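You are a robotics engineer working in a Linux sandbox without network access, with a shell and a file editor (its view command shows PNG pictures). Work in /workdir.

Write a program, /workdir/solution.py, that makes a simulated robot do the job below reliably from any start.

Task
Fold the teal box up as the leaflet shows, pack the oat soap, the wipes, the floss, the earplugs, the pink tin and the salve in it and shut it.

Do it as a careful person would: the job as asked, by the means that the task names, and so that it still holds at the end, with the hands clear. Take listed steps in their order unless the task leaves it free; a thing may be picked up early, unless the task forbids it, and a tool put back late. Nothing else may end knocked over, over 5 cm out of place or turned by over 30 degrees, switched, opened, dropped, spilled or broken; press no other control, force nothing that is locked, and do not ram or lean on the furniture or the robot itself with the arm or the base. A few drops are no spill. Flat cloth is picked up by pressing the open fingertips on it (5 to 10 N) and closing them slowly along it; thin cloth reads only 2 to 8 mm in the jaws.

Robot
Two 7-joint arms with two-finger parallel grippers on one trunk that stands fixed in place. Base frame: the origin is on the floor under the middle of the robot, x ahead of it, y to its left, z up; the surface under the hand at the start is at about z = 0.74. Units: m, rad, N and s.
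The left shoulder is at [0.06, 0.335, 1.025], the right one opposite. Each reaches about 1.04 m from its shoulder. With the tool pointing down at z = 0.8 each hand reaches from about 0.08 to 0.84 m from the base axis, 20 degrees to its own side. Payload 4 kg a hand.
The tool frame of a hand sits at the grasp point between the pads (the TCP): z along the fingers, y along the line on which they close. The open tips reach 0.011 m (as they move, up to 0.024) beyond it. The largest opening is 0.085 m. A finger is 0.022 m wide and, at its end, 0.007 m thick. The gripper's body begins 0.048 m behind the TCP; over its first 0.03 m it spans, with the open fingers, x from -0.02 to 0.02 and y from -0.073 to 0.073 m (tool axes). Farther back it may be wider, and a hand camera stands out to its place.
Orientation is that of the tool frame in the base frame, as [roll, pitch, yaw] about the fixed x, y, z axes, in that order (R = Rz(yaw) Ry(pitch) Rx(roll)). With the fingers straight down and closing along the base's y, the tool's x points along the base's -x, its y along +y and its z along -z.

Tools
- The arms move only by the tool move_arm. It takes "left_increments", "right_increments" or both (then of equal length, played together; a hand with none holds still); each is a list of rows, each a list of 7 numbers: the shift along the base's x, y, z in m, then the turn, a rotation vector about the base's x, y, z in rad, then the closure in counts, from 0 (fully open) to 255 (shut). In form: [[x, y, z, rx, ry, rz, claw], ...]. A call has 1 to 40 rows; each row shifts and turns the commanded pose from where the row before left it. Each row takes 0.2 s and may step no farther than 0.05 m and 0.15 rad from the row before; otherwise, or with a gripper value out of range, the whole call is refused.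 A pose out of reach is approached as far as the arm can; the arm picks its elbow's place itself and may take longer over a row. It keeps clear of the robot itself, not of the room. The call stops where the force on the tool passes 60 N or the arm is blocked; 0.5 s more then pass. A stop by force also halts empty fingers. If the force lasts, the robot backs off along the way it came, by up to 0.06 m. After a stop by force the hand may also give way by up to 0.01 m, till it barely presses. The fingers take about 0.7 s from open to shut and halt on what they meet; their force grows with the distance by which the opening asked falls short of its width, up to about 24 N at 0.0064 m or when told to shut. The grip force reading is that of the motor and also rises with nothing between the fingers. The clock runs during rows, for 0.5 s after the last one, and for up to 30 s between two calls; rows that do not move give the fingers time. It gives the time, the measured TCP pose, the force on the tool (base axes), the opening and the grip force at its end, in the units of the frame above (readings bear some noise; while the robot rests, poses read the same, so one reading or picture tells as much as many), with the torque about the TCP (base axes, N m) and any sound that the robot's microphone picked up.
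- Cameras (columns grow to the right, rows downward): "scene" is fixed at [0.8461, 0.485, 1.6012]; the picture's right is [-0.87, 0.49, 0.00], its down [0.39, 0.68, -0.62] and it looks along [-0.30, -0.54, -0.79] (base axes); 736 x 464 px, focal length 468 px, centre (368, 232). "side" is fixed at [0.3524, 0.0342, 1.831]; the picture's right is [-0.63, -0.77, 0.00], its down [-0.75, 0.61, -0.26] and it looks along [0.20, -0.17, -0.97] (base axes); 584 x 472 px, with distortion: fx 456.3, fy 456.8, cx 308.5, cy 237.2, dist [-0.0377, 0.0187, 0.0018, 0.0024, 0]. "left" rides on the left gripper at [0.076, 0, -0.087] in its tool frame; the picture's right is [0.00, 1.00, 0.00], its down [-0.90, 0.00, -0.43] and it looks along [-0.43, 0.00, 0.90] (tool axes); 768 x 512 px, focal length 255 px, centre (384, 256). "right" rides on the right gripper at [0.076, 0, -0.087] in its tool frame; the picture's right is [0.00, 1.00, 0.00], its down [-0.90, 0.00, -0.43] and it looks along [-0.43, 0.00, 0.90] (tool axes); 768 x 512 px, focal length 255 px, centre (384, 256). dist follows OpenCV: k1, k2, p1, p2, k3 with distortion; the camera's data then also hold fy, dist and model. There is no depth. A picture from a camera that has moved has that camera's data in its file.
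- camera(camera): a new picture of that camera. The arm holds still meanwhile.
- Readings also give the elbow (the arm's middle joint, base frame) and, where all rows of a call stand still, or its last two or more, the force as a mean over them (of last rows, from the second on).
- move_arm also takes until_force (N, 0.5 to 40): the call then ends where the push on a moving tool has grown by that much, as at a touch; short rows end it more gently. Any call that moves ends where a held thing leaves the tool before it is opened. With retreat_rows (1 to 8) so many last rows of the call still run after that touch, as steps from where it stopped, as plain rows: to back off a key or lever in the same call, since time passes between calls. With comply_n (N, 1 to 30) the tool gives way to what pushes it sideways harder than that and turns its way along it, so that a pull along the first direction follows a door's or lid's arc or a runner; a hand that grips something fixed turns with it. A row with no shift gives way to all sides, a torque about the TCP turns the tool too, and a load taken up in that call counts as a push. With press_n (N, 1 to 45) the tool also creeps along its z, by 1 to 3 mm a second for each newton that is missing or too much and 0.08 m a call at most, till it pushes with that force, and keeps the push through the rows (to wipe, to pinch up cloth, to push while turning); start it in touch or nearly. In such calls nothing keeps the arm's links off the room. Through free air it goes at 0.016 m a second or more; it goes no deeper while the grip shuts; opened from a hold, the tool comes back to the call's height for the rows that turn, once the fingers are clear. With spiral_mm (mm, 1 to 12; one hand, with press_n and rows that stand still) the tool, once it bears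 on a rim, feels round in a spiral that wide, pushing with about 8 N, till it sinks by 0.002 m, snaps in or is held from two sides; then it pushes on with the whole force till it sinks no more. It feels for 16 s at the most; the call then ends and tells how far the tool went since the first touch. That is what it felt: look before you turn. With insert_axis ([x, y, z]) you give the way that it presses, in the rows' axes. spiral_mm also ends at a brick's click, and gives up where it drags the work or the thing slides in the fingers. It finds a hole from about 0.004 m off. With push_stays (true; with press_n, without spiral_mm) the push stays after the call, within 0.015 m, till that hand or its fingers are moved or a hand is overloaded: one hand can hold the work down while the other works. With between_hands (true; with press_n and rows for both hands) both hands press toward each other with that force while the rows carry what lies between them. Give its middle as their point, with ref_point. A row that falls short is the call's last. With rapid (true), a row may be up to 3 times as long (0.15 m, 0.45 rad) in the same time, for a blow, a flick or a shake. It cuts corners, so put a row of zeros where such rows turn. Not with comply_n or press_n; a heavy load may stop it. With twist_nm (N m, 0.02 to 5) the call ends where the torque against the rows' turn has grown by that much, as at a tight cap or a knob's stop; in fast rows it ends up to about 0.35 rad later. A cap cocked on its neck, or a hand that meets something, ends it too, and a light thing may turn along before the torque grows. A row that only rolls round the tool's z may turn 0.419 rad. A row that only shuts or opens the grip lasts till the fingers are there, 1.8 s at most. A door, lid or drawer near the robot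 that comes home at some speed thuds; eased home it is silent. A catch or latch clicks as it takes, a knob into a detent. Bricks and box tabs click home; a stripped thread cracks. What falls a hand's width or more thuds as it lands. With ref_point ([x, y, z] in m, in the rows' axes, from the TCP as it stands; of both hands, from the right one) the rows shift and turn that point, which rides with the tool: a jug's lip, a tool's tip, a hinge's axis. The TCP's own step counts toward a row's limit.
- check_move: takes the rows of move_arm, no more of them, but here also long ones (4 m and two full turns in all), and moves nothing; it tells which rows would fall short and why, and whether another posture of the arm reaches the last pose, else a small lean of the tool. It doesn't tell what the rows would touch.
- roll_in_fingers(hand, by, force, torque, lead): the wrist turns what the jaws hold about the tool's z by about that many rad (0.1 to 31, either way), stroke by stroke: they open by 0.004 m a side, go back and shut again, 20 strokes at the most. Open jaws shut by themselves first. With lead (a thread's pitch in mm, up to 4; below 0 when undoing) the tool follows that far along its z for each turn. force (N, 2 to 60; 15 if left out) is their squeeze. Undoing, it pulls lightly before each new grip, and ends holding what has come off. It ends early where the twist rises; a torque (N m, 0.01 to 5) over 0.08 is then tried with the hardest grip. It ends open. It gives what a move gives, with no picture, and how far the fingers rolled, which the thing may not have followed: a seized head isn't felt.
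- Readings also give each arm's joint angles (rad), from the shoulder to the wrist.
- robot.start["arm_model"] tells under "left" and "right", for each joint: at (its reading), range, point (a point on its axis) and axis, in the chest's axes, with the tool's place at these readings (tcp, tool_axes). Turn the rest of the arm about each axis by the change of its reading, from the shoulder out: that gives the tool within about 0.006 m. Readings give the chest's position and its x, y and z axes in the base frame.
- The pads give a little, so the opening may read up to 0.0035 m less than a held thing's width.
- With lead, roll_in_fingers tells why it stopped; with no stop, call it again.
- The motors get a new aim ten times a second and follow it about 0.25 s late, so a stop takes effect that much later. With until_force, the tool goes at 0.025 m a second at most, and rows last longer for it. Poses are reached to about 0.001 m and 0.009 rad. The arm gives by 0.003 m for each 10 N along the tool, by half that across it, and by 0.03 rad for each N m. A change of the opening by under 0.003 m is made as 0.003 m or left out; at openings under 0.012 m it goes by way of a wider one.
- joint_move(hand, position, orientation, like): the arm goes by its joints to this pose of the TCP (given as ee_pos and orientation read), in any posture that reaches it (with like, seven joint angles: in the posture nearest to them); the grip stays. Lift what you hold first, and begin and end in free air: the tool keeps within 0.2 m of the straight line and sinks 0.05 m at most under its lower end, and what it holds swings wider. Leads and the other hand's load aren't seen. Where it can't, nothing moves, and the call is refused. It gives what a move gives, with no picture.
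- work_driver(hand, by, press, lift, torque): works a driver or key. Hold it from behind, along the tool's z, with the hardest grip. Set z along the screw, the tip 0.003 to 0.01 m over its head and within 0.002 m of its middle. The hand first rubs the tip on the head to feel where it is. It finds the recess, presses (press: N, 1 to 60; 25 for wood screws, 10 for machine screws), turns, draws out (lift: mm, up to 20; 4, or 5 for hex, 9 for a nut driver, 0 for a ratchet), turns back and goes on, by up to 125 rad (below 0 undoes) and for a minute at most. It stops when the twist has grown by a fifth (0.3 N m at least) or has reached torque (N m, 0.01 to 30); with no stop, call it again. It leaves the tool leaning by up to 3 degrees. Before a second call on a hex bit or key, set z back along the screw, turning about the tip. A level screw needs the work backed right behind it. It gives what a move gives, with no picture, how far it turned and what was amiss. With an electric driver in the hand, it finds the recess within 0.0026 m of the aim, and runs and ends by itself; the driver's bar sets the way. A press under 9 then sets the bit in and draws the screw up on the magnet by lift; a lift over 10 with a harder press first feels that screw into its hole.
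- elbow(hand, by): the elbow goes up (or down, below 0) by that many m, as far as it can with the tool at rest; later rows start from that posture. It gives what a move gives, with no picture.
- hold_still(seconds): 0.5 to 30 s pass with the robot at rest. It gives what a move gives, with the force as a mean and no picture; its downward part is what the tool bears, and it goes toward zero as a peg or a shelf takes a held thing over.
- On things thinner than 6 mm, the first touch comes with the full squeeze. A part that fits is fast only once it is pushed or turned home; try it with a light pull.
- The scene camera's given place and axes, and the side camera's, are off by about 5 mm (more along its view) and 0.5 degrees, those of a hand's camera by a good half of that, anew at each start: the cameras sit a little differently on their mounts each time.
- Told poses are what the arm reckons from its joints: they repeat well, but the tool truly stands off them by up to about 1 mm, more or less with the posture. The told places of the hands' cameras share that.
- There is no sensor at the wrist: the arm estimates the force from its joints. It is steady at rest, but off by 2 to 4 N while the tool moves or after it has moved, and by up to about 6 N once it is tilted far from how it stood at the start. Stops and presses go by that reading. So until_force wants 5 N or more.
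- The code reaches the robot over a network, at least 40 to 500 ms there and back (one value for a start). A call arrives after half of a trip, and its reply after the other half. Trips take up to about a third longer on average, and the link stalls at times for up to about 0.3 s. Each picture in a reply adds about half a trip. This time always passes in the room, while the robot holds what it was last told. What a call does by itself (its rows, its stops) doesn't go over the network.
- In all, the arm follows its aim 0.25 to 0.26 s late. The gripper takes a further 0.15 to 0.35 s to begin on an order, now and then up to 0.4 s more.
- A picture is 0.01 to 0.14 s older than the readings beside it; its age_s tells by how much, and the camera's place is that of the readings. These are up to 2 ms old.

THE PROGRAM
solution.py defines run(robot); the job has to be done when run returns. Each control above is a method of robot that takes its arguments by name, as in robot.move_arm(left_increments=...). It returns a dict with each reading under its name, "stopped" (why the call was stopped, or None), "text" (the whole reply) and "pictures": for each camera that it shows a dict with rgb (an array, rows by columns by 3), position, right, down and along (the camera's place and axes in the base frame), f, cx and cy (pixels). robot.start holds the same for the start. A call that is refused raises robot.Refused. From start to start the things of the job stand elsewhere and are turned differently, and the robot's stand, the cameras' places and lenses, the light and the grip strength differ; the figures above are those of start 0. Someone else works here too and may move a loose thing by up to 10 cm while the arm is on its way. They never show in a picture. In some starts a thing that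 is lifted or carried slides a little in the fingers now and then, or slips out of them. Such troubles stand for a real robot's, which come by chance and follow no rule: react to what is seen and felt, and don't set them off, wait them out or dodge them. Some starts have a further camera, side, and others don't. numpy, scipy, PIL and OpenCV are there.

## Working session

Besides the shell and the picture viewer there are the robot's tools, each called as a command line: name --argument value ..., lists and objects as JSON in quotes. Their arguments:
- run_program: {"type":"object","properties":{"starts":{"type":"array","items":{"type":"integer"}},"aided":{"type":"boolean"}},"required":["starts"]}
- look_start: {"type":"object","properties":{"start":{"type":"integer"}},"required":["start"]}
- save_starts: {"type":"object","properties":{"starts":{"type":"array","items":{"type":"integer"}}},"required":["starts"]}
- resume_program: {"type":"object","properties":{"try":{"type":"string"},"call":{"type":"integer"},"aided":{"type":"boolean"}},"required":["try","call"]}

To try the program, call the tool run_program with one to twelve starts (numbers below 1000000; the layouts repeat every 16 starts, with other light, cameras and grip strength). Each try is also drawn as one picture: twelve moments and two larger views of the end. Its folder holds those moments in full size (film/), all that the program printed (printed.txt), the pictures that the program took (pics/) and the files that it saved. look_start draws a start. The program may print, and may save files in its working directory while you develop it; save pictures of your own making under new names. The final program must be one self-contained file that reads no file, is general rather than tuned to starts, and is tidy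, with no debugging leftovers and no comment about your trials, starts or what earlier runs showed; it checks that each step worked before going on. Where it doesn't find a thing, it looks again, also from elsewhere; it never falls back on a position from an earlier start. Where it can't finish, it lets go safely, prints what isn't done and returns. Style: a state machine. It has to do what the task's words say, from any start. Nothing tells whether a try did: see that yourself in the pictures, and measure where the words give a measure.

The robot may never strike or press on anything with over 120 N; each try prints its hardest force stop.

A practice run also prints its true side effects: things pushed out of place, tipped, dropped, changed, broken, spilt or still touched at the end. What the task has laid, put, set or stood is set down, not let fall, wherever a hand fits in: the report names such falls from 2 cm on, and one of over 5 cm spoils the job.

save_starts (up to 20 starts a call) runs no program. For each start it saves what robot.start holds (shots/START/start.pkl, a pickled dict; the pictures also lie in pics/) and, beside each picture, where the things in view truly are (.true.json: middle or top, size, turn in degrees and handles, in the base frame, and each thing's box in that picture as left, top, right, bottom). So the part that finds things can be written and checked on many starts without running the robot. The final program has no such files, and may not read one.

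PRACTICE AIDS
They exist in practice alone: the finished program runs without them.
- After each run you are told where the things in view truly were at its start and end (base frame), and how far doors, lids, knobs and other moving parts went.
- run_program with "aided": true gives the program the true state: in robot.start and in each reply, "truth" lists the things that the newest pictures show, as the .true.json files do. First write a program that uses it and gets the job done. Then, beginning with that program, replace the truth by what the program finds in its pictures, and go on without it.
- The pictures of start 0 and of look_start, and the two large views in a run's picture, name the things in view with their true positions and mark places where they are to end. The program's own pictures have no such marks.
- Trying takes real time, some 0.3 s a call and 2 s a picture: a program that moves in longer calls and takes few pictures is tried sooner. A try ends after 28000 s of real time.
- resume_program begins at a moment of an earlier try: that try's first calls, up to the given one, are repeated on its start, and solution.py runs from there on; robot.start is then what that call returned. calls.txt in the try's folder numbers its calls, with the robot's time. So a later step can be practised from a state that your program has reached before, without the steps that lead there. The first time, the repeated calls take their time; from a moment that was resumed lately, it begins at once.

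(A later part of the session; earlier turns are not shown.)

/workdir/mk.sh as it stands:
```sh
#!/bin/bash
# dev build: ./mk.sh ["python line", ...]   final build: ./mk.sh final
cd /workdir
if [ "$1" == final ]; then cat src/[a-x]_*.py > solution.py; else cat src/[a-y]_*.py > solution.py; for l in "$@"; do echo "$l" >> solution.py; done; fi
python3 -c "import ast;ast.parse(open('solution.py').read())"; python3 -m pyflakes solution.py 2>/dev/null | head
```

```bash
cd /workdir; cat runs/076*/log.txt | cut -c1-200 | tail -60
```

```text
resumed /workdir/runs/061_start49/states.pkl 299 shut 0.0006000000000000033
== shut call 299 t 548 [0.505, -0.07, 0.741] 3.0 t0 fw=90 iw=86 lbe=89 lfe=90 llw=88 ls=91 lf=49 wt=93
  301 locate_walls:4 r e[-1  0  0] F[-1 -1  0] g85 [0.505, -0.07, 0.741] 3.0 t0 lbe=89 lfe=90 llw=88 ls=91 lf=49 rlw=89 wt=93
  # fit 1 z [ 0.5052 -0.0701  3.0349] 1.0 err [ 0.2 -0.1] 0.0
  303 lower_lid:7 r e[ 0 -1  0] F[-1  1  0] g0 [0.505, -0.07, 0.741] 3.0 t0 fw=90 iw=86 lfe=90 ls=91 lf=49 rfe=90 rs=91 wt=93
  304 lower_lid:8 r e[ 1  1 -2] F[-2 -3 18] g0 [0.505, -0.07, 0.741] 3.0 t0 fw=90 iw=87 lfe=90 ls=91 lf=49 rfe=90 rs=91 wt=93
  305 lower_lid:10 l e[ 0 -1  0] F[-1  2 -3] g0 [0.505, -0.069, 0.741] 3.0 t0 fw=90 iw=87 lfe=90 lf=49 rfe=90 rlw=89 wt=93
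  306 lower_lid:12 l e[ 0 -1  0] F[ 0  2 -1] g0 [0.505, -0.069, 0.742] 3.0 t0 fw=90 iw=87 lfe=90 l=14 lf=49 rfe=90 rlw=89 wt=93
  307 lower_lid:13 l e[ 0 -1  2] F[1 2 2] g0 [0.505, -0.069, 0.741] 3.0 t0 bw=90 fw=90 iw=87 lfe=90 l=68 lf=49 rfe=90 wt=92
  308 lower_lid:14 r e[0 0 1] F[0 1 1] g0 [0.505, -0.069, 0.741] 3.0 t0 bw=90 fw=90 iw=87 lfe=90 l=69 lf=44 rfe=90 wt=92
  309 tuck_flap:13 r e[0 0 1] F[ 0 -1  1] g45 [0.505, -0.069, 0.741] 3.0 t0 bw=90 fw=90 iw=87 llw=89 l=69 lf=44 rlw=89 wt=92
  310 tuck_flap:15 r e[0 0 0] F[ 1 -1  0] g45 [0.505, -0.069, 0.741] 3.0 t0 bw=90 fw=90 iw=87 llw=89 l=69 lf=44 rlw=89 wt=92
  311 tuck_flap:17 l e[-1  0 -1] F[ 0  2 -2] g0 [0.505, -0.07, 0.741] 3.0 t0 bw=90 fw=90 iw=87 lbe=90 l=67 lf=47 rbe=90 wt=92
  312 tuck_flap:20 r e[-1 -2  1] F[ 0 -3  2] g30 l e[-1  0 -1] F[ 0  5 -2] g0 [0.506, -0.072, 0.741] 3.0 t0 bw=88 fw=90 iw=87 lbe=90 l=68 lf=105 rbe=90 wt=92
Failed to shut the lid: injected
  >> JUMP 314 oat soap [ 0.462 -0.099  0.753] [ 0.462 -0.125  0.753] -175.0 -175.0 tilt 0 d [0.16 0.24]
  >> JUMP 314 wipes [ 0.506 -0.038  0.752] [ 0.507 -0.064  0.752] -175.0 -175.0 tilt 0 d [0.1  0.25]
  >> JUMP 314 floss [ 0.45  -0.046  0.751] [ 0.451 -0.072  0.751] -176.0 -176.0 tilt 0 d [0.12 0.25]
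  >> JUMP 314 earplugs [ 0.521 -0.09   0.753] [ 0.521 -0.116  0.753] -177.0 -177.0 tilt 0 d [0.15 0.24]
  >> JUMP 314 pink tin [ 0.558 -0.035  0.752] [ 0.558 -0.06   0.752] -79.0 -79.0 tilt 0 d [0.11 0.25]
  >> JUMP 314 salve [ 0.565 -0.09   0.752] [ 0.566 -0.116  0.752] 120.0 120.0 tilt 0 d [0.16 0.25]
  >> JUMP 314 teal box [ 0.505 -0.072  0.741] [ 0.506 -0.098  0.741] 3.0 3.0 tilt 0 d [0.14 0.25]
== shut call 316 t 586 [0.506, -0.099, 0.741] 3.0 t0 bw=49 fw=90 iw=87 llw=88 l=39 lf=53 rlw=89 wt=92
  318 locate_walls:4 r e[0 0 0] F[ 0 -1  0] g85 [0.506, -0.099, 0.741] 3.0 t0 bw=49 lbe=89 llw=88 ls=91 l=39 lf=53 rlw=89 wt=92
  # fit 1 z [ 0.5045 -0.0701  3.164 ] 0.51 err [ 0.1 28.9] 0.2
  # fit 1 z [ 0.5061 -0.0996  3.0639] 1.0 err [ 0.1 -0.6] 0.1
  320 locate_walls:4 r e[0 0 0] F[-1  0  0] g85 [0.506, -0.099, 0.741] 3.0 t0 lbe=89 lfe=90 llw=88 ls=91 l=39 lf=53 rlw=89 wt=92
  # fit 1 z [ 0.5061 -0.0996  3.018 ] 1.0 err [ 0.  -0.6] 0.0
  322 lower_lid:7 r e[1 1 0] F[0 1 0] g0 [0.506, -0.099, 0.741] 3.0 t0 fw=90 iw=87 lfe=90 ls=91 lf=53 rfe=90 rs=91 wt=92
  323 lower_lid:8 r e[ 1  2 -2] F[-1 -4 17] g0 [0.506, -0.099, 0.741] 3.0 t0 fw=90 iw=87 lfe=90 ls=91 lf=53 rfe=90 rs=91 wt=92
  324 lower_lid:10 l e[ 0 -1  0] F[ 0  0 -1] g0 [0.506, -0.099, 0.741] 3.0 t0 bw=49 fw=90 iw=87 lfe=90 ls=91 l=39 rfe=90 wt=92
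  325 lower_lid:12 l e[0 0 0] F[0 1 0] g0 [0.506, -0.099, 0.741] 3.0 t0 fw=90 iw=87 lfe=90 llw=88 l=46 lf=53 rfe=90 wt=92
  326 lower_lid:13 l e[ 0 -1  2] F[0 1 2] g0 [0.506, -0.099, 0.741] 3.0 t0 bw=88 fw=90 iw=87 lfe=90 l=71 lf=53 rfe=90 wt=92
  327 lower_lid:14 r e[1 0 0] F[-1  1  0] g0 [0.506, -0.099, 0.741] 3.0 t0 bw=88 fw=90 iw=87 lfe=90 l=73 lf=45 rfe=90 wt=92
  328 tuck_flap:13 r e[1 1 0] F[0 0 1] g45 [0.506, -0.099, 0.741] 3.0 t0 bw=89 fw=90 iw=87 llw=89 l=72 lf=45 rlw=89 wt=92
  329 tuck_flap:15 r e[0 0 0] F[ 0 -1  0] g45 [0.506, -0.099, 0.741] 3.0 t0 bw=89 fw=90 iw=87 llw=89 l=72 lf=45 rlw=89 wt=92
  330 tuck_flap:17 l e[ 0  0 -1] F[0 2 2] g0 [0.506, -0.101, 0.741] 3.0 t0 bw=89 fw=90 iw=87 lbe=90 l=67 lf=53 rbe=90 wt=92
  331 tuck_flap:20 r e[ 0 -1  1] F[-1 -3  2] g30 l e[ 0 -1 -1] F[0 4 0] g0 [0.506, -0.104, 0.741] 3.0 t0 bw=85 fw=90 iw=87 lbe=89 l=70 lf=105 rbe=89 wt=92
  332 tuck_flap:21 r e[0 0 1] F[ 1 -2  3] g33 [0.506, -0.104, 0.741] 3.0 t0 bw=87 fw=90 iw=87 lbe=90 l=82 lf=103 rbe=90 wt=92
  333 tuck_flap:22 r e[0 0 0] F[ 0 -2  2] g30 l e[ 0  0 -1] F[1 0 0] g0 [0.506, -0.104, 0.741] 3.0 t0 bw=87 fw=90 iw=87 lbe=90 l=85 lf=92 rbe=90 wt=92
  334 tuck_flap:24 r e[ 1  0 -3] F[-1  0  5] g30 [0.506, -0.104, 0.741] 3.0 t0 bw=88 fw=90 iw=88 lbe=90 l=93 lf=86 rbe=90 wt=92
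  335 tuck_flap:27 r e[1 0 1] F[-1 -1 -1] g30 l e[0 0 0] F[ 0  0 -1] g0 [0.506, -0.104, 0.741] 3.0 t0 bw=88 fw=90 iw=88 lfe=90 l=93 lf=86 rfe=90 wt=92
  # covered 0 -0.165 0.0 
  # covered 0 0.165 0.0 
The box is folded, packed and shut.
END 339 634 [0.506, -0.104, 0.741] 3.0 t0 bw=88 fw=90 iw=88 lbe=90 lfe=90 lf=86 rfe=90 wt=92
END oat s [-45 -25] 13 wipes [ 3 34] 12 floss [-54  30] 11 earpl [ 14 -20] 13 pink  [54 35] 12 salve [ 59 -21] 12
```

```bash
cd /workdir; ./mk.sh final; diff <(cat src_076/[a-x]_*.py) solution.py && echo same; md5sum solution.py
```

```text
same
037a7b03c0313bd891316e5e9bfa7c5a  solution.py
```

run_program --starts '[212,213,214,215,216,217,218,219,220,221,222,223]'

```text
start 212: the program ran to its end; ended at 781 s after 365 calls; force stops 0; side effects: none; picture: runs/077_start212/film.png
truly, at the start (base frame, m): teal box middle [0.537, 0.04, 0.741], turned 20.0 degrees; oat soap middle [0.544, 0.443, 0.75], turned -64.0 degrees; teal box inside top [0.537, 0.042, 0.743], turned 20.0 degrees; wipes middle [0.634, 0.332, 0.749], turned 6.0 degrees; floss middle [0.732, 0.109, 0.748], turned 58.0 degrees; earplugs middle [0.685, -0.294, 0.75], turned -141.0 degrees; pink tin middle [0.567, -0.281, 0.749], turned -2.0 degrees; salve middle [0.485, -0.297, 0.749], turned -134.0 degrees; teal box lid middle [0.468, 0.229, 0.741], turned to -0.0 degrees (shut 90.0, open 0.0); teal box back wall middle [0.502, 0.137, 0.741], turned to -0.0 degrees (shut 90.0, open 0.0); teal box right lid wing middle [0.568, 0.269, 0.741], turned to 0.0 degrees (shut 90.0, open 0.0); teal box left front ear middle [0.462, -0.097, 0.741], turned to -0.0 degrees (shut 90.0, open 0.0); teal box lid flap middle [0.436, 0.317, 0.741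], turned to 0.0 degrees (shut 90.0, open 0.0); teal box right back ear middle [0.613, 0.177, 0.741], turned to 0.0 degrees (shut 90.0, open 0.0); teal box inner wall middle [0.593, -0.113, 0.741], turned to -0.0 degrees (shut 90.0, open 0.0); teal box left lid wing middle [0.366, 0.195, 0.741], turned to 0.0 degrees (shut 90.0, open 0.0)
truly, at the end (base frame, m): teal box middle [0.533, -0.077, 0.741], turned 1.0 degrees; oat soap middle [0.487, -0.102, 0.753], turned 1.0 degrees; teal box inside top [0.533, -0.075, 0.743], turned 1.0 degrees; earplugs middle [0.546, -0.098, 0.753], turned -179.0 degrees; pink tin middle [0.588, -0.04, 0.752], turned -4.0 degrees; salve middle [0.59, -0.096, 0.752], turned -134.0 degrees; teal box wall top middle [0.533, -0.15, 0.794], turned to 90.8 degrees (shut 90.0, open 0.0); teal box front wall middle [0.533, -0.154, 0.768], turned to 89.5 degrees (shut 90.0, open 0.0); teal box left front ear middle [0.472, -0.151, 0.767], turned to 89.6 degrees (shut 90.0, open 0.0); teal box inner wall middle [0.533, -0.147, 0.768], turned to 88.7 degrees (shut 90.0, open 0.0); teal box lid flap middle [0.533, -0.142, 0.77], turned to 86.1 degrees (shut 90.0, open 0.0); teal box right front ear middle [0.595, -0.15, 0.767], turned to 89.6 degrees (shut 90.0, open 0.0); teal box back wall middle [0.532, 0.001, 0.768], turned to 87.7 degrees (shut 90.0, open 0.0); teal box left back ear middle [0.47, -0.004, 0.767], turned to 89.5 degrees (shut 90.0, open 0.0); teal box lid middle [0.533, -0.07, 0.793], turned to 93.4 degrees (shut 90.0, open 0.0); teal box right back ear middle [0.594, -0.003, 0.767], turned to 89.5 degrees (shut 90.0, open 0.0)
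truly, parts that move: teal box lid turns from 90 (shut) to 0 (open) degrees: -0 at the start, -0.1 to 93.4 on the way, 93.4 at the end; teal box back wall turns from 90 (shut) to 0 (open) degrees: -0 at the start, -0.1 to 90.5 on the way, 87.7 at the end; teal box right lid wing turns from 90 (shut) to 0 (open) degrees: 0 at the start, 0 to 172 on the way, 90 at the end; teal box left front ear turns from 90 (shut) to 0 (open) degrees: -0 at the start, -34.3 to 172 on the way, 89.6 at the end; teal box lid flap turns from 90 (shut) to 0 (open) degrees: 0 at the start, 0 to 101.3 on the way, 86.1 at the end; teal box right back ear turns from 90 (shut) to 0 (open) degrees: 0 at the start, -27.2 to 172 on the way, 89.5 at the end; teal box inner wall turns from 90 (shut) to 0 (open) degrees: -0 at the start, -0 to 139.8 on the way, 88.7 at the end; teal box left lid wing turns from 90 (shut) to 0 (open) degrees: 0 at the start, 0 to 172 on the way, 89.7 at the end
Failed to move the things that are in the way: cannot see the salve in the same place as before
The box is folded, packed and shut.

start 213: the program ran to its end; ended at 693 s after 315 calls; force stops 0; side effects: none; picture: runs/077_start213/film.png
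truly, at the start (base frame, m): teal box middle [0.551, 0.186, 0.741], turned -166.0 degrees; oat soap middle [0.439, 0.423, 0.75], turned 141.0 degrees; teal box inside top [0.552, 0.184, 0.743], turned -166.0 degrees; wipes middle [0.747, 0.287, 0.749], turned -126.0 degrees; floss middle [0.602, 0.544, 0.748], turned 107.0 degrees; earplugs middle [0.473, -0.194, 0.75], turned 179.0 degrees; pink tin middle [0.718, -0.154, 0.749], turned 168.0 degrees; salve middle [0.591, -0.409, 0.749], turned 70.0 degrees; teal box right lid wing middle [0.499, -0.039, 0.741], turned to 0.0 degrees (shut 90.0, open 0.0); teal box lid flap middle [0.625, -0.1, 0.741], turned to 0.0 degrees (shut 90.0, open 0.0); teal box lid middle [0.602, -0.009, 0.741], turned to 0.0 degrees (shut 90.0, open 0.0); teal box right back ear middle [0.463, 0.057, 0.741], turned to 0.0 degrees (shut 90.0, open 0.0); teal box back wall middle [0.577, 0.086, 0.741], turned to -0.0 degrees (shut 90.0, open 0.0); teal box left lid wing middle [0.706, 0.014, 0.741], turned to 0.0 degrees (shut 90.0, open 0.0); teal box front wall middle [0.526, 0.286, 0.741], turned to -0.0 degrees (shut 90.0, open 0.0); teal box right front ear middle [0.412, 0.255, 0.741], turned to -0.0 degrees (shut 90.0, open 0.0)
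truly, at the end (base frame, m): teal box middle [0.535, 0.1, 0.741], turned -178.0 degrees; oat soap middle [0.489, 0.122, 0.753], turned -180.0 degrees; teal box inside top [0.535, 0.098, 0.743], turned -178.0 degrees; wipes middle [0.535, 0.066, 0.752], turned -180.0 degrees; floss middle [0.484, 0.068, 0.751], turned -178.0 degrees; earplugs middle [0.549, 0.121, 0.753], turned -178.0 degrees; pink tin middle [0.591, 0.064, 0.752], turned 171.0 degrees; salve middle [0.592, 0.123, 0.752], turned 71.0 degrees; teal box wall top middle [0.532, 0.173, 0.794], turned to 90.7 degrees (shut 90.0, open 0.0); teal box front wall middle [0.532, 0.176, 0.768], turned to 89.5 degrees (shut 90.0, open 0.0); teal box right front ear middle [0.47, 0.17, 0.767], turned to 89.6 degrees (shut 90.0, open 0.0); teal box inner wall middle [0.532, 0.169, 0.768], turned to 88.5 degrees (shut 90.0, open 0.0); teal box lid flap middle [0.532, 0.165, 0.77], turned to 86.3 degrees (shut 90.0, open 0.0); teal box left front ear middle [0.593, 0.175, 0.767], turned to 89.6 degrees (shut 90.0, open 0.0); teal box back wall middle [0.538, 0.022, 0.768], turned to 87.7 degrees (shut 90.0, open 0.0); teal box right back ear middle [0.476, 0.024, 0.767], turned to 89.5 degrees (shut 90.0, open 0.0)
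truly, parts that move: teal box right lid wing turns from 90 (shut) to 0 (open) degrees: 0 at the start, 0 to 172 on the way, 89.9 at the end; teal box lid flap turns from 90 (shut) to 0 (open) degrees: 0 at the start, -0.1 to 104.4 on the way, 86.3 at the end; teal box lid turns from 90 (shut) to 0 (open) degrees: 0 at the start, -0.2 to 93.4 on the way, 93.4 at the end; teal box right back ear turns from 90 (shut) to 0 (open) degrees: 0 at the start, -31.3 to 172 on the way, 89.5 at the end; teal box back wall turns from 90 (shut) to 0 (open) degrees: -0 at the start, -0.1 to 90.5 on the way, 87.7 at the end; teal box left lid wing turns from 90 (shut) to 0 (open) degrees: 0 at the start, 0 to 172 on the way, 90 at the end; teal box front wall turns from 90 (shut) to 0 (open) degrees: -0 at the start, -0.1 to 90.6 on the way, 89.5 at the end; teal box right front ear turns from 90 (shut) to 0 (open) degrees: -0 at the start, -31.4 to 172 on the way, 89.6 at the end
Failed to move the things that are in the way: cannot see the earplugs in the same place as before
The box is folded, packed and shut.

start 214: the program ran to its end; ended at 695 s after 344 calls; force stops 0; side effects: none; picture: runs/077_start214/film.png
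truly, at the start (base frame, m): teal box middle [0.551, 0.095, 0.741], turned -175.0 degrees; oat soap middle [0.517, 0.387, 0.75], turned 80.0 degrees; teal box inside top [0.552, 0.094, 0.743], turned -175.0 degrees; wipes middle [0.439, 0.405, 0.749], turned -79.0 degrees; floss middle [0.674, 0.506, 0.748], turned 134.0 degrees; earplugs middle [0.732, -0.172, 0.75], turned -146.0 degrees; pink tin middle [0.446, -0.336, 0.749], turned 17.0 degrees; salve middle [0.616, -0.322, 0.749], turned -49.0 degrees; teal box inner wall middle [0.538, 0.257, 0.741], turned to -0.0 degrees (shut 90.0, open 0.0); teal box wall top middle [0.54, 0.228, 0.741], turned to -0.0 degrees (shut 90.0, open 0.0); teal box front wall middle [0.543, 0.198, 0.741], turned to -0.0 degrees (shut 90.0, open 0.0); teal box right lid wing middle [0.462, -0.117, 0.741], turned to 0.0 degrees (shut 90.0, open 0.0); teal box right front ear middle [0.425, 0.188, 0.741], turned to -0.0 degrees (shut 90.0, open 0.0); teal box left front ear middle [0.66, 0.208, 0.741], turned to -0.0 degrees (shut 90.0, open 0.0); teal box right back ear middle [0.442, -0.017, 0.741], turned to 0.0 degrees (shut 90.0, open 0.0); teal box lid middle [0.568, -0.105, 0.741], turned to 0.0 degrees (shut 90.0, open 0.0)
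truly, at the end (base frame, m): teal box middle [0.474, 0.081, 0.741], turned 180.0 degrees; oat soap middle [0.431, 0.106, 0.753], turned -2.0 degrees; teal box inside top [0.474, 0.079, 0.743], turned 180.0 degrees; wipes middle [0.475, 0.047, 0.752], turned 0.0 degrees; floss middle [0.422, 0.051, 0.751], turned 180.0 degrees; earplugs middle [0.486, 0.102, 0.753], turned -180.0 degrees; salve middle [0.532, 0.102, 0.752], turned -37.0 degrees; teal box wall top middle [0.474, 0.154, 0.794], turned to 91.6 degrees (shut 90.0, open 0.0); teal box front wall middle [0.474, 0.158, 0.768], turned to 89.5 degrees (shut 90.0, open 0.0); teal box right front ear middle [0.411, 0.154, 0.768], turned to 89.6 degrees (shut 90.0, open 0.0); teal box inner wall middle [0.474, 0.151, 0.768], turned to 87.6 degrees (shut 90.0, open 0.0); teal box lid flap middle [0.474, 0.146, 0.77], turned to 86.3 degrees (shut 90.0, open 0.0); teal box left front ear middle [0.536, 0.154, 0.768], turned to 89.6 degrees (shut 90.0, open 0.0); teal box back wall middle [0.474, 0.003, 0.768], turned to 87.7 degrees (shut 90.0, open 0.0); teal box right back ear middle [0.411, 0.007, 0.768], turned to 89.5 degrees (shut 90.0, open 0.0); teal box lid middle [0.474, 0.074, 0.793], turned to 93.4 degrees (shut 90.0, open 0.0)
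truly, parts that move: teal box inner wall turns from 90 (shut) to 0 (open) degrees: -0 at the start, -0 to 139.9 on the way, 87.6 at the end; teal box wall top turns from 90 (shut) to 0 (open) degrees: -0 at the start, -0.1 to 93.9 on the way, 91.6 at the end; teal box front wall turns from 90 (shut) to 0 (open) degrees: -0 at the start, -0.1 to 90.7 on the way, 89.5 at the end; teal box right lid wing turns from 90 (shut) to 0 (open) degrees: 0 at the start, 0 to 172 on the way, 89.2 at the end; teal box right front ear turns from 90 (shut) to 0 (open) degrees: -0 at the start, -32.7 to 171.6 on the way, 89.6 at the end; teal box left front ear turns from 90 (shut) to 0 (open) degrees: -0 at the start, -30.1 to 171.9 on the way, 89.6 at the end; teal box right back ear turns from 90 (shut) to 0 (open) degrees: 0 at the start, -32.7 to 172 on the way, 89.5 at the end; teal box lid turns from 90 (shut) to 0 (open) degrees: 0 at the start, -0.2 to 93.4 on the way, 93.4 at the end
Failed to pack the things: cannot see the salve in the same place as before
The box is folded, packed and shut.

start 215: the program ran to its end; ended at 628 s after 346 calls; force stops 0; side effects: none; picture: runs/077_start215/film.png
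truly, at the start (base frame, m): teal box middle [0.54, 0.004, 0.741], turned 159.0 degrees; oat soap middle [0.552, 0.424, 0.75], turned 107.0 degrees; teal box inside top [0.539, 0.003, 0.743], turned 159.0 degrees; wipes middle [0.537, 0.269, 0.749], turned -50.0 degrees; floss middle [0.604, 0.349, 0.748], turned 76.0 degrees; earplugs middle [0.568, -0.413, 0.75], turned -106.0 degrees; pink tin middle [0.596, -0.323, 0.749], turned 158.0 degrees; salve middle [0.715, -0.18, 0.749], turned -9.0 degrees; teal box right front ear middle [0.465, 0.142, 0.741], turned to -0.0 degrees (shut 90.0, open 0.0); teal box inner wall middle [0.597, 0.157, 0.741], turned to -0.0 degrees (shut 90.0, open 0.0); teal box wall top middle [0.587, 0.129, 0.741], turned to -0.0 degrees (shut 90.0, open 0.0); teal box front wall middle [0.576, 0.101, 0.741], turned to -0.0 degrees (shut 90.0, open 0.0); teal box back wall middle [0.503, -0.092, 0.741], turned to -0.0 degrees (shut 90.0, open 0.0); teal box lid middle [0.469, -0.184, 0.741], turned to 0.0 degrees (shut 90.0, open 0.0); teal box left lid wing middle [0.568, -0.225, 0.741], turned to 0.0 degrees (shut 90.0, open 0.0); teal box left back ear middle [0.614, -0.133, 0.741], turned to 0.0 degrees (shut 90.0, open 0.0)
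truly, at the end (base frame, m): teal box middle [0.537, 0.076, 0.741], turned 177.0 degrees; oat soap middle [0.495, 0.103, 0.753], turned 176.0 degrees; teal box inside top [0.537, 0.075, 0.743], turned 177.0 degrees; wipes middle [0.538, 0.042, 0.752], turned -3.0 degrees; floss middle [0.487, 0.049, 0.751], turned -2.0 degrees; salve middle [0.599, 0.095, 0.752], turned -10.0 degrees; teal box wall top middle [0.541, 0.15, 0.794], turned to 90.6 degrees (shut 90.0, open 0.0); teal box front wall middle [0.541, 0.153, 0.768], turned to 89.5 degrees (shut 90.0, open 0.0); teal box right front ear middle [0.479, 0.153, 0.767], turned to 89.6 degrees (shut 90.0, open 0.0); teal box inner wall middle [0.541, 0.146, 0.768], turned to 88.7 degrees (shut 90.0, open 0.0); teal box lid flap middle [0.54, 0.142, 0.769], turned to 86.2 degrees (shut 90.0, open 0.0); teal box left front ear middle [0.602, 0.147, 0.767], turned to 89.6 degrees (shut 90.0, open 0.0); teal box back wall middle [0.534, -0.001, 0.768], turned to 87.7 degrees (shut 90.0, open 0.0); teal box lid middle [0.537, 0.069, 0.793], turned to 93.5 degrees (shut 90.0, open 0.0); teal box right back ear middle [0.472, 0.006, 0.767], turned to 89.5 degrees (shut 90.0, open 0.0); teal box left back ear middle [0.595, 0.0, 0.767], turned to 89.5 degrees (shut 90.0, open 0.0)
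truly, parts that move: teal box right front ear turns from 90 (shut) to 0 (open) degrees: -0 at the start, -34.5 to 169 on the way, 89.6 at the end; teal box inner wall turns from 90 (shut) to 0 (open) degrees: -0 at the start, -0 to 139.4 on the way, 88.7 at the end; teal box wall top turns from 90 (shut) to 0 (open) degrees: -0 at the start, -0.1 to 93.1 on the way, 90.6 at the end; teal box front wall turns from 90 (shut) to 0 (open) degrees: -0 at the start, -0 to 90.7 on the way, 89.5 at the end; teal box back wall turns from 90 (shut) to 0 (open) degrees: -0 at the start, -0.1 to 90.5 on the way, 87.7 at the end; teal box lid turns from 90 (shut) to 0 (open) degrees: 0 at the start, -0.1 to 93.5 on the way, 93.5 at the end; teal box left lid wing turns from 90 (shut) to 0 (open) degrees: 0 at the start, 0 to 172 on the way, 89.4 at the end; teal box left back ear turns from 90 (shut) to 0 (open) degrees: 0 at the start, -29.8 to 172 on the way, 89.5 at the end
The box is folded, packed and shut.

start 216: the program ran to its end; ended at 663 s after 355 calls; force stops 0; side effects: none; picture: runs/077_start216/film.png
truly, at the start (base frame, m): teal box middle [0.479, 0.195, 0.741], turned 149.0 degrees; oat soap middle [0.559, 0.444, 0.75], turned -121.0 degrees; teal box inside top [0.478, 0.193, 0.743], turned 149.0 degrees; wipes middle [0.735, 0.228, 0.749], turned -37.0 degrees; floss middle [0.647, 0.532, 0.748], turned 64.0 degrees; earplugs middle [0.594, -0.223, 0.75], turned 131.0 degrees; pink tin middle [0.45, -0.316, 0.749], turned -134.0 degrees; salve middle [0.482, -0.146, 0.749], turned 68.0 degrees; teal box left lid wing middle [0.464, -0.036, 0.741], turned to 0.0 degrees (shut 90.0, open 0.0); teal box lid middle [0.374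, 0.023, 0.741], turned to -0.0 degrees (shut 90.0, open 0.0); teal box left back ear middle [0.527, 0.046, 0.741], turned to 0.0 degrees (shut 90.0, open 0.0); teal box lid flap middle [0.326, -0.057, 0.741], turned to 0.0 degrees (shut 90.0, open 0.0); teal box inner wall middle [0.563, 0.334, 0.741], turned to -0.0 degrees (shut 90.0, open 0.0); teal box back wall middle [0.425, 0.106, 0.741], turned to -0.0 degrees (shut 90.0, open 0.0); teal box wall top middle [0.548, 0.309, 0.741], turned to -0.0 degrees (shut 90.0, open 0.0); teal box right front ear middle [0.431, 0.344, 0.741], turned to -0.0 degrees (shut 90.0, open 0.0)
truly, at the end (base frame, m): teal box middle [0.517, 0.088, 0.741], turned -180.0 degrees; oat soap middle [0.473, 0.113, 0.753], turned 177.0 degrees; teal box inside top [0.517, 0.086, 0.743], turned -180.0 degrees; wipes middle [0.517, 0.055, 0.752], turned -1.0 degrees; earplugs middle [0.532, 0.109, 0.753], turned 180.0 degrees; pink tin middle [0.572, 0.054, 0.752], turned -134.0 degrees; salve middle [0.575, 0.11, 0.752], turned 68.0 degrees; teal box wall top middle [0.517, 0.162, 0.794], turned to 91.5 degrees (shut 90.0, open 0.0); teal box front wall middle [0.516, 0.165, 0.768], turned to 89.5 degrees (shut 90.0, open 0.0); teal box right front ear middle [0.455, 0.161, 0.767], turned to 89.6 degrees (shut 90.0, open 0.0); teal box inner wall middle [0.517, 0.158, 0.768], turned to 87.9 degrees (shut 90.0, open 0.0); teal box lid flap middle [0.517, 0.153, 0.769], turned to 86.1 degrees (shut 90.0, open 0.0); teal box left front ear middle [0.578, 0.162, 0.767], turned to 89.6 degrees (shut 90.0, open 0.0); teal box back wall middle [0.517, 0.01, 0.768], turned to 87.7 degrees (shut 90.0, open 0.0); teal box right back ear middle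 [0.455, 0.015, 0.767], turned to 89.5 degrees (shut 90.0, open 0.0); teal box lid middle [0.517, 0.081, 0.793], turned to 93.5 degrees (shut 90.0, open 0.0)
truly, parts that move: teal box left lid wing turns from 90 (shut) to 0 (open) degrees: 0 at the start, 0 to 172 on the way, 89.3 at the end; teal box lid turns from 90 (shut) to 0 (open) degrees: -0 at the start, -0.2 to 93.5 on the way, 93.5 at the end; teal box left back ear turns from 90 (shut) to 0 (open) degrees: 0 at the start, -29 to 172 on the way, 89.5 at the end; teal box lid flap turns from 90 (shut) to 0 (open) degrees: 0 at the start, 0 to 102.9 on the way, 86.1 at the end; teal box inner wall turns from 90 (shut) to 0 (open) degrees: -0 at the start, -0 to 139.5 on the way, 87.9 at the end; teal box back wall turns from 90 (shut) to 0 (open) degrees: -0 at the start, -0.1 to 90.5 on the way, 87.7 at the end; teal box wall top turns from 90 (shut) to 0 (open) degrees: -0 at the start, -0.2 to 94.1 on the way, 91.5 at the end; teal box right front ear turns from 90 (shut) to 0 (open) degrees: -0 at the start, -31.6 to 171.2 on the way, 89.6 at the end
The box is folded, packed and shut.

start 217: the program ran to its end; ended at 774 s after 363 calls; force stops 0; side effects: none; picture: runs/077_start217/film.png
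truly, at the start (base frame, m): teal box middle [0.572, 0.12, 0.741], turned 168.0 degrees; oat soap middle [0.447, 0.343, 0.75], turned 69.0 degrees; teal box inside top [0.571, 0.118, 0.743], turned 168.0 degrees; wipes middle [0.558, 0.38, 0.749], turned 175.0 degrees; floss middle [0.748, 0.289, 0.748], turned -9.0 degrees; earplugs middle [0.571, -0.299, 0.75], turned -171.0 degrees; pink tin middle [0.731, -0.069, 0.749], turned 136.0 degrees; salve middle [0.641, -0.203, 0.749], turned 77.0 degrees; teal box right lid wing middle [0.423, -0.057, 0.741], turned to 0.0 degrees (shut 90.0, open 0.0); teal box lid middle [0.529, -0.077, 0.741], turned to 0.0 degrees (shut 90.0, open 0.0); teal box right front ear middle [0.478, 0.245, 0.741], turned to -0.0 degrees (shut 90.0, open 0.0); teal box lid flap middle [0.509, -0.168, 0.741], turned to 0.0 degrees (shut 90.0, open 0.0); teal box right back ear middle [0.435, 0.045, 0.741], turned to 0.0 degrees (shut 90.0, open 0.0); teal box back wall middle [0.55, 0.019, 0.741], turned to -0.0 degrees (shut 90.0, open 0.0); teal box right side middle [0.456, 0.145, 0.741], turned to 0.0 degrees (shut 90.0, open 0.0); teal box wall top middle [0.6, 0.25, 0.741], turned to -0.0 degrees (shut 90.0, open 0.0)
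truly, at the end (base frame, m): teal box middle [0.536, 0.094, 0.741], turned 179.0 degrees; oat soap middle [0.492, 0.119, 0.753], turned -3.0 degrees; teal box inside top [0.536, 0.092, 0.743], turned 179.0 degrees; wipes middle [0.538, 0.061, 0.752], turned 178.0 degrees; floss middle [0.482, 0.065, 0.751], turned -1.0 degrees; earplugs middle [0.551, 0.115, 0.753], turned 179.0 degrees; pink tin middle [0.59, 0.054, 0.752], turned 135.0 degrees; salve middle [0.595, 0.11, 0.752], turned 71.0 degrees; teal box wall top middle [0.538, 0.167, 0.794], turned to 91.1 degrees (shut 90.0, open 0.0); teal box front wall middle [0.538, 0.171, 0.768], turned to 89.5 degrees (shut 90.0, open 0.0); teal box right front ear middle [0.476, 0.169, 0.767], turned to 89.6 degrees (shut 90.0, open 0.0); teal box inner wall middle [0.538, 0.164, 0.768], turned to 88.1 degrees (shut 90.0, open 0.0); teal box lid flap middle [0.538, 0.159, 0.769], turned to 86.2 degrees (shut 90.0, open 0.0); teal box left front ear middle [0.6, 0.166, 0.767], turned to 89.6 degrees (shut 90.0, open 0.0); teal box back wall middle [0.534, 0.016, 0.768], turned to 87.7 degrees (shut 90.0, open 0.0); teal box right back ear middle [0.473, 0.022, 0.767], turned to 89.5 degrees (shut 90.0, open 0.0)
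truly, parts that move: teal box right lid wing turns from 90 (shut) to 0 (open) degrees: 0 at the start, 0 to 172 on the way, 89.7 at the end; teal box lid turns from 90 (shut) to 0 (open) degrees: 0 at the start, -0.2 to 93.5 on the way, 93.5 at the end; teal box right front ear turns from 90 (shut) to 0 (open) degrees: -0 at the start, -31.5 to 170.8 on the way, 89.6 at the end; teal box lid flap turns from 90 (shut) to 0 (open) degrees: 0 at the start, 0 to 104.4 on the way, 86.2 at the end; teal box right back ear turns from 90 (shut) to 0 (open) degrees: 0 at the start, -31.4 to 172 on the way, 89.5 at the end; teal box back wall turns from 90 (shut) to 0 (open) degrees: -0 at the start, -0.2 to 90.5 on the way, 87.7 at the end; teal box right side turns from 90 (shut) to 0 (open) degrees: 0 at the start, 0 to 149.1 on the way, 91.2 at the end; teal box wall top turns from 90 (shut) to 0 (open) degrees: -0 at the start, -1 to 93.5 on the way, 91.1 at the end
Failed to move the things that are in the way: cannot see the salve in the same place as before
The box is folded, packed and shut.

start 218: the program ran to its end; ended at 749 s after 415 calls; force stops 0; side effects: none; picture: runs/077_start218/film.png
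truly, at the start (base frame, m): teal box middle [0.582, 0.05, 0.741], turned -171.0 degrees; oat soap middle [0.499, 0.412, 0.75], turned 177.0 degrees; teal box inside top [0.582, 0.049, 0.743], turned -171.0 degrees; wipes middle [0.428, 0.265, 0.749], turned -118.0 degrees; floss middle [0.622, 0.296, 0.748], turned -176.0 degrees; earplugs middle [0.566, -0.316, 0.75], turned 106.0 degrees; pink tin middle [0.751, -0.264, 0.749], turned -148.0 degrees; salve middle [0.455, -0.343, 0.749], turned 165.0 degrees; teal box right lid wing middle [0.509, -0.169, 0.741], turned to 0.0 degrees (shut 90.0, open 0.0); teal box lid middle [0.614, -0.148, 0.741], turned to 0.0 degrees (shut 90.0, open 0.0); teal box lid flap middle [0.63, -0.241, 0.741], turned to 0.0 degrees (shut 90.0, open 0.0); teal box right back ear middle [0.482, -0.07, 0.741], turned to 0.0 degrees (shut 90.0, open 0.0); teal box back wall middle [0.598, -0.052, 0.741], turned to -0.0 degrees (shut 90.0, open 0.0); teal box inner wall middle [0.555, 0.211, 0.741], turned to -0.0 degrees (shut 90.0, open 0.0); teal box wall top middle [0.56, 0.182, 0.741], turned to -0.0 degrees (shut 90.0, open 0.0); teal box right front ear middle [0.449, 0.132, 0.741], turned to -0.0 degrees (shut 90.0, open 0.0)
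truly, at the end (base frame, m): teal box middle [0.472, 0.083, 0.741], turned -180.0 degrees; oat soap middle [0.428, 0.103, 0.753], turned -179.0 degrees; teal box inside top [0.472, 0.081, 0.743], turned -180.0 degrees; wipes middle [0.473, 0.051, 0.752], turned -180.0 degrees; floss middle [0.422, 0.051, 0.76], turned -180.0 degrees; earplugs middle [0.487, 0.105, 0.753], turned -180.0 degrees; pink tin middle [0.526, 0.048, 0.752], turned -151.0 degrees; salve middle [0.529, 0.104, 0.752], turned 165.0 degrees; teal box wall top middle [0.471, 0.157, 0.794], turned to 90.6 degrees (shut 90.0, open 0.0); teal box front wall middle [0.471, 0.16, 0.768], turned to 89.5 degrees (shut 90.0, open 0.0); teal box right front ear middle [0.41, 0.156, 0.767], turned to 89.6 degrees (shut 90.0, open 0.0); teal box inner wall middle [0.471, 0.153, 0.768], turned to 88.8 degrees (shut 90.0, open 0.0); teal box lid flap middle [0.471, 0.148, 0.769], turned to 86.1 degrees (shut 90.0, open 0.0); teal box left front ear middle [0.533, 0.157, 0.767], turned to 89.6 degrees (shut 90.0, open 0.0); teal box back wall middle [0.472, 0.005, 0.768], turned to 87.7 degrees (shut 90.0, open 0.0); teal box right back ear middle [0.41, 0.009, 0.767], turned to 89.5 degrees (shut 90.0, open 0.0)
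truly, parts that move: teal box right lid wing turns from 90 (shut) to 0 (open) degrees: 0 at the start, 0 to 172 on the way, 89.4 at the end; teal box lid turns from 90 (shut) to 0 (open) degrees: 0 at the start, -0.1 to 93.5 on the way, 93.5 at the end; teal box lid flap turns from 90 (shut) to 0 (open) degrees: 0 at the start, 0 to 103.4 on the way, 86.1 at the end; teal box right back ear turns from 90 (shut) to 0 (open) degrees: 0 at the start, -33.7 to 172 on the way, 89.5 at the end; teal box back wall turns from 90 (shut) to 0 (open) degrees: -0 at the start, -0.1 to 90.5 on the way, 87.7 at the end; teal box inner wall turns from 90 (shut) to 0 (open) degrees: -0 at the start, -0 to 139.4 on the way, 88.8 at the end; teal box wall top turns from 90 (shut) to 0 (open) degrees: -0 at the start, -0.1 to 93.2 on the way, 90.6 at the end; teal box right front ear turns from 90 (shut) to 0 (open) degrees: -0 at the start, -33.7 to 170.7 on the way, 89.6 at the end
Failed to move the things that are in the way: a hand did not get where it was sent: stopped in row 8 (left hand): the held thing left the tool; the commanded pose is now the measured one
Failed to pack the things: a hand did not get where it was sent: stopped in row 11 (left hand): the held thing left the tool; the commanded pose is now the measured one
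Failed to pack the things: a hand did not get where it was sent: stopped in row 14 (right hand): the held thing left the tool; the commanded pose is now the measured one
The box is folded, packed and shut.

start 219: the program ran to its end; ended at 600 s after 318 calls; force stops 0; side effects: none; picture: runs/077_start219/film.png
truly, at the start (base frame, m): teal box middle [0.553, 0.138, 0.741], turned 169.0 degrees; oat soap middle [0.578, 0.385, 0.75], turned -61.0 degrees; teal box inside top [0.553, 0.137, 0.743], turned 169.0 degrees; wipes middle [0.684, 0.425, 0.749], turned 105.0 degrees; floss middle [0.486, 0.482, 0.748], turned 98.0 degrees; earplugs middle [0.718, -0.149, 0.75], turned -82.0 degrees; pink tin middle [0.72, -0.291, 0.749], turned 131.0 degrees; salve middle [0.712, -0.382, 0.749], turned -178.0 degrees; teal box right front ear middle [0.457, 0.262, 0.741], turned to -0.0 degrees (shut 90.0, open 0.0); teal box lid flap middle [0.496, -0.151, 0.741], turned to 0.0 degrees (shut 90.0, open 0.0); teal box lid middle [0.514, -0.059, 0.741], turned to 0.0 degrees (shut 90.0, open 0.0); teal box left lid wing middle [0.619, -0.083, 0.741], turned to 0.0 degrees (shut 90.0, open 0.0); teal box wall top middle [0.579, 0.269, 0.741], turned to -0.0 degrees (shut 90.0, open 0.0); teal box inner wall middle [0.585, 0.298, 0.741], turned to -0.0 degrees (shut 90.0, open 0.0); teal box front wall middle [0.573, 0.24, 0.741], turned to -0.0 degrees (shut 90.0, open 0.0); teal box right side middle [0.437, 0.161, 0.741], turned to -0.0 degrees (shut 90.0, open 0.0)
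truly, at the end (base frame, m): teal box middle [0.525, 0.093, 0.741], turned 179.0 degrees; oat soap middle [0.481, 0.119, 0.753], turned -3.0 degrees; teal box inside top [0.525, 0.091, 0.743], turned 179.0 degrees; wipes middle [0.526, 0.06, 0.752], turned 178.0 degrees; floss middle [0.47, 0.065, 0.751], turned 179.0 degrees; earplugs middle [0.54, 0.114, 0.753], turned -1.0 degrees; pink tin middle [0.578, 0.055, 0.752], turned 134.0 degrees; salve middle [0.584, 0.111, 0.752], turned -177.0 degrees; teal box wall top middle [0.526, 0.167, 0.795], turned to 90.3 degrees (shut 90.0, open 0.0); teal box front wall middle [0.527, 0.17, 0.768], turned to 89.5 degrees (shut 90.0, open 0.0); teal box right front ear middle [0.465, 0.168, 0.767], turned to 89.6 degrees (shut 90.0, open 0.0); teal box inner wall middle [0.526, 0.163, 0.768], turned to 89.4 degrees (shut 90.0, open 0.0); teal box lid flap middle [0.526, 0.158, 0.77], turned to 85.8 degrees (shut 90.0, open 0.0); teal box left front ear middle [0.588, 0.165, 0.767], turned to 89.6 degrees (shut 90.0, open 0.0); teal box back wall middle [0.523, 0.015, 0.768], turned to 87.7 degrees (shut 90.0, open 0.0); teal box right back ear middle [0.462, 0.021, 0.767], turned to 89.5 degrees (shut 90.0, open 0.0)
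truly, parts that move: teal box right front ear turns from 90 (shut) to 0 (open) degrees: -0 at the start, -30.5 to 171.8 on the way, 89.6 at the end; teal box lid flap turns from 90 (shut) to 0 (open) degrees: 0 at the start, 0 to 101.1 on the way, 85.8 at the end; teal box lid turns from 90 (shut) to 0 (open) degrees: 0 at the start, -0.2 to 93.4 on the way, 93.4 at the end; teal box left lid wing turns from 90 (shut) to 0 (open) degrees: 0 at the start, 0 to 172 on the way, 89.4 at the end; teal box wall top turns from 90 (shut) to 0 (open) degrees: -0 at the start, -0.2 to 93 on the way, 90.3 at the end; teal box inner wall turns from 90 (shut) to 0 (open) degrees: -0 at the start, -0 to 139.5 on the way, 89.4 at the end; teal box front wall turns from 90 (shut) to 0 (open) degrees: -0 at the start, -0.1 to 90.7 on the way, 89.5 at the end; teal box right side turns from 90 (shut) to 0 (open) degrees: -0 at the start, -0 to 148.8 on the way, 91.2 at the end
The box is folded, packed and shut.

start 220: the program ran to its end; ended at 681 s after 361 calls; force stops 0; side effects: none; picture: runs/077_start220/film.png
truly, at the start (base frame, m): teal box middle [0.643, -0.008, 0.741], turned 173.0 degrees; oat soap middle [0.465, 0.29, 0.75], turned 62.0 degrees; teal box inside top [0.643, -0.01, 0.743], turned 173.0 degrees; wipes middle [0.645, 0.392, 0.749], turned -54.0 degrees; floss middle [0.507, 0.183, 0.748], turned 122.0 degrees; earplugs middle [0.546, -0.378, 0.75], turned 7.0 degrees; pink tin middle [0.828, -0.143, 0.749], turned 23.0 degrees; salve middle [0.651, -0.381, 0.749], turned -78.0 degrees; teal box right lid wing middle [0.511, -0.197, 0.741], turned to 0.0 degrees (shut 90.0, open 0.0); teal box lid middle [0.618,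 -0.208, 0.741], turned to 0.0 degrees (shut 90.0, open 0.0); teal box right back ear middle [0.513, -0.095, 0.741], turned to 0.0 degrees (shut 90.0, open 0.0); teal box lid flap middle [0.606, -0.3, 0.741], turned to 0.0 degrees (shut 90.0, open 0.0); teal box right front ear middle [0.539, 0.109, 0.741], turned to -0.0 degrees (shut 90.0, open 0.0); teal box back wall middle [0.63, -0.11, 0.741], turned to -0.0 degrees (shut 90.0, open 0.0); teal box inner wall middle [0.664, 0.153, 0.741], turned to -0.0 degrees (shut 90.0, open 0.0); teal box wall top middle [0.66, 0.124, 0.741], turned to -0.0 degrees (shut 90.0, open 0.0)
truly, at the end (base frame, m): teal box middle [0.524, 0.081, 0.741], turned 180.0 degrees; oat soap middle [0.478, 0.106, 0.753], turned -1.0 degrees; teal box inside top [0.524, 0.079, 0.743], turned 180.0 degrees; floss middle [0.471, 0.052, 0.751], turned -180.0 degrees; earplugs middle [0.534, 0.103, 0.753], turned 0.0 degrees; pink tin middle [0.579, 0.044, 0.752], turned 26.0 degrees; salve middle [0.583, 0.101, 0.752], turned -78.0 degrees; teal box wall top middle [0.525, 0.154, 0.794], turned to 91.2 degrees (shut 90.0, open 0.0); teal box front wall middle [0.525, 0.158, 0.768], turned to 89.5 degrees (shut 90.0, open 0.0); teal box right front ear middle [0.463, 0.155, 0.767], turned to 89.6 degrees (shut 90.0, open 0.0); teal box inner wall middle [0.525, 0.151, 0.768], turned to 88.1 degrees (shut 90.0, open 0.0); teal box lid flap middle [0.525, 0.146, 0.77], turned to 86.2 degrees (shut 90.0, open 0.0); teal box left front ear middle [0.586, 0.154, 0.767], turned to 89.6 degrees (shut 90.0, open 0.0); teal box back wall middle [0.524, 0.003, 0.768], turned to 87.7 degrees (shut 90.0, open 0.0); teal box right back ear middle [0.462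, 0.008, 0.767], turned to 89.5 degrees (shut 90.0, open 0.0); teal box lid middle [0.524, 0.074, 0.793], turned to 93.4 degrees (shut 90.0, open 0.0)
truly, parts that move: teal box right lid wing turns from 90 (shut) to 0 (open) degrees: 0 at the start, 0 to 172 on the way, 89.4 at the end; teal box lid turns from 90 (shut) to 0 (open) degrees: 0 at the start, -0.1 to 93.4 on the way, 93.4 at the end; teal box right back ear turns from 90 (shut) to 0 (open) degrees: 0 at the start, -32.4 to 172 on the way, 89.5 at the end; teal box lid flap turns from 90 (shut) to 0 (open) degrees: 0 at the start, 0 to 103.2 on the way, 86.2 at the end; teal box right front ear turns from 90 (shut) to 0 (open) degrees: -0 at the start, -32.4 to 171.4 on the way, 89.6 at the end; teal box back wall turns from 90 (shut) to 0 (open) degrees: -0 at the start, -0.1 to 90.5 on the way, 87.7 at the end; teal box inner wall turns from 90 (shut) to 0 (open) degrees: -0 at the start, -0 to 140.1 on the way, 88.1 at the end; teal box wall top turns from 90 (shut) to 0 (open) degrees: -0 at the start, -0.1 to 93.6 on the way, 91.2 at the end
Failed to pack the things: cannot see the pink tin in the same place as before
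The box is folded, packed and shut.

start 221: the program ran to its end; ended at 683 s after 361 calls; force stops 0; side effects: none; picture: runs/077_start221/film.png
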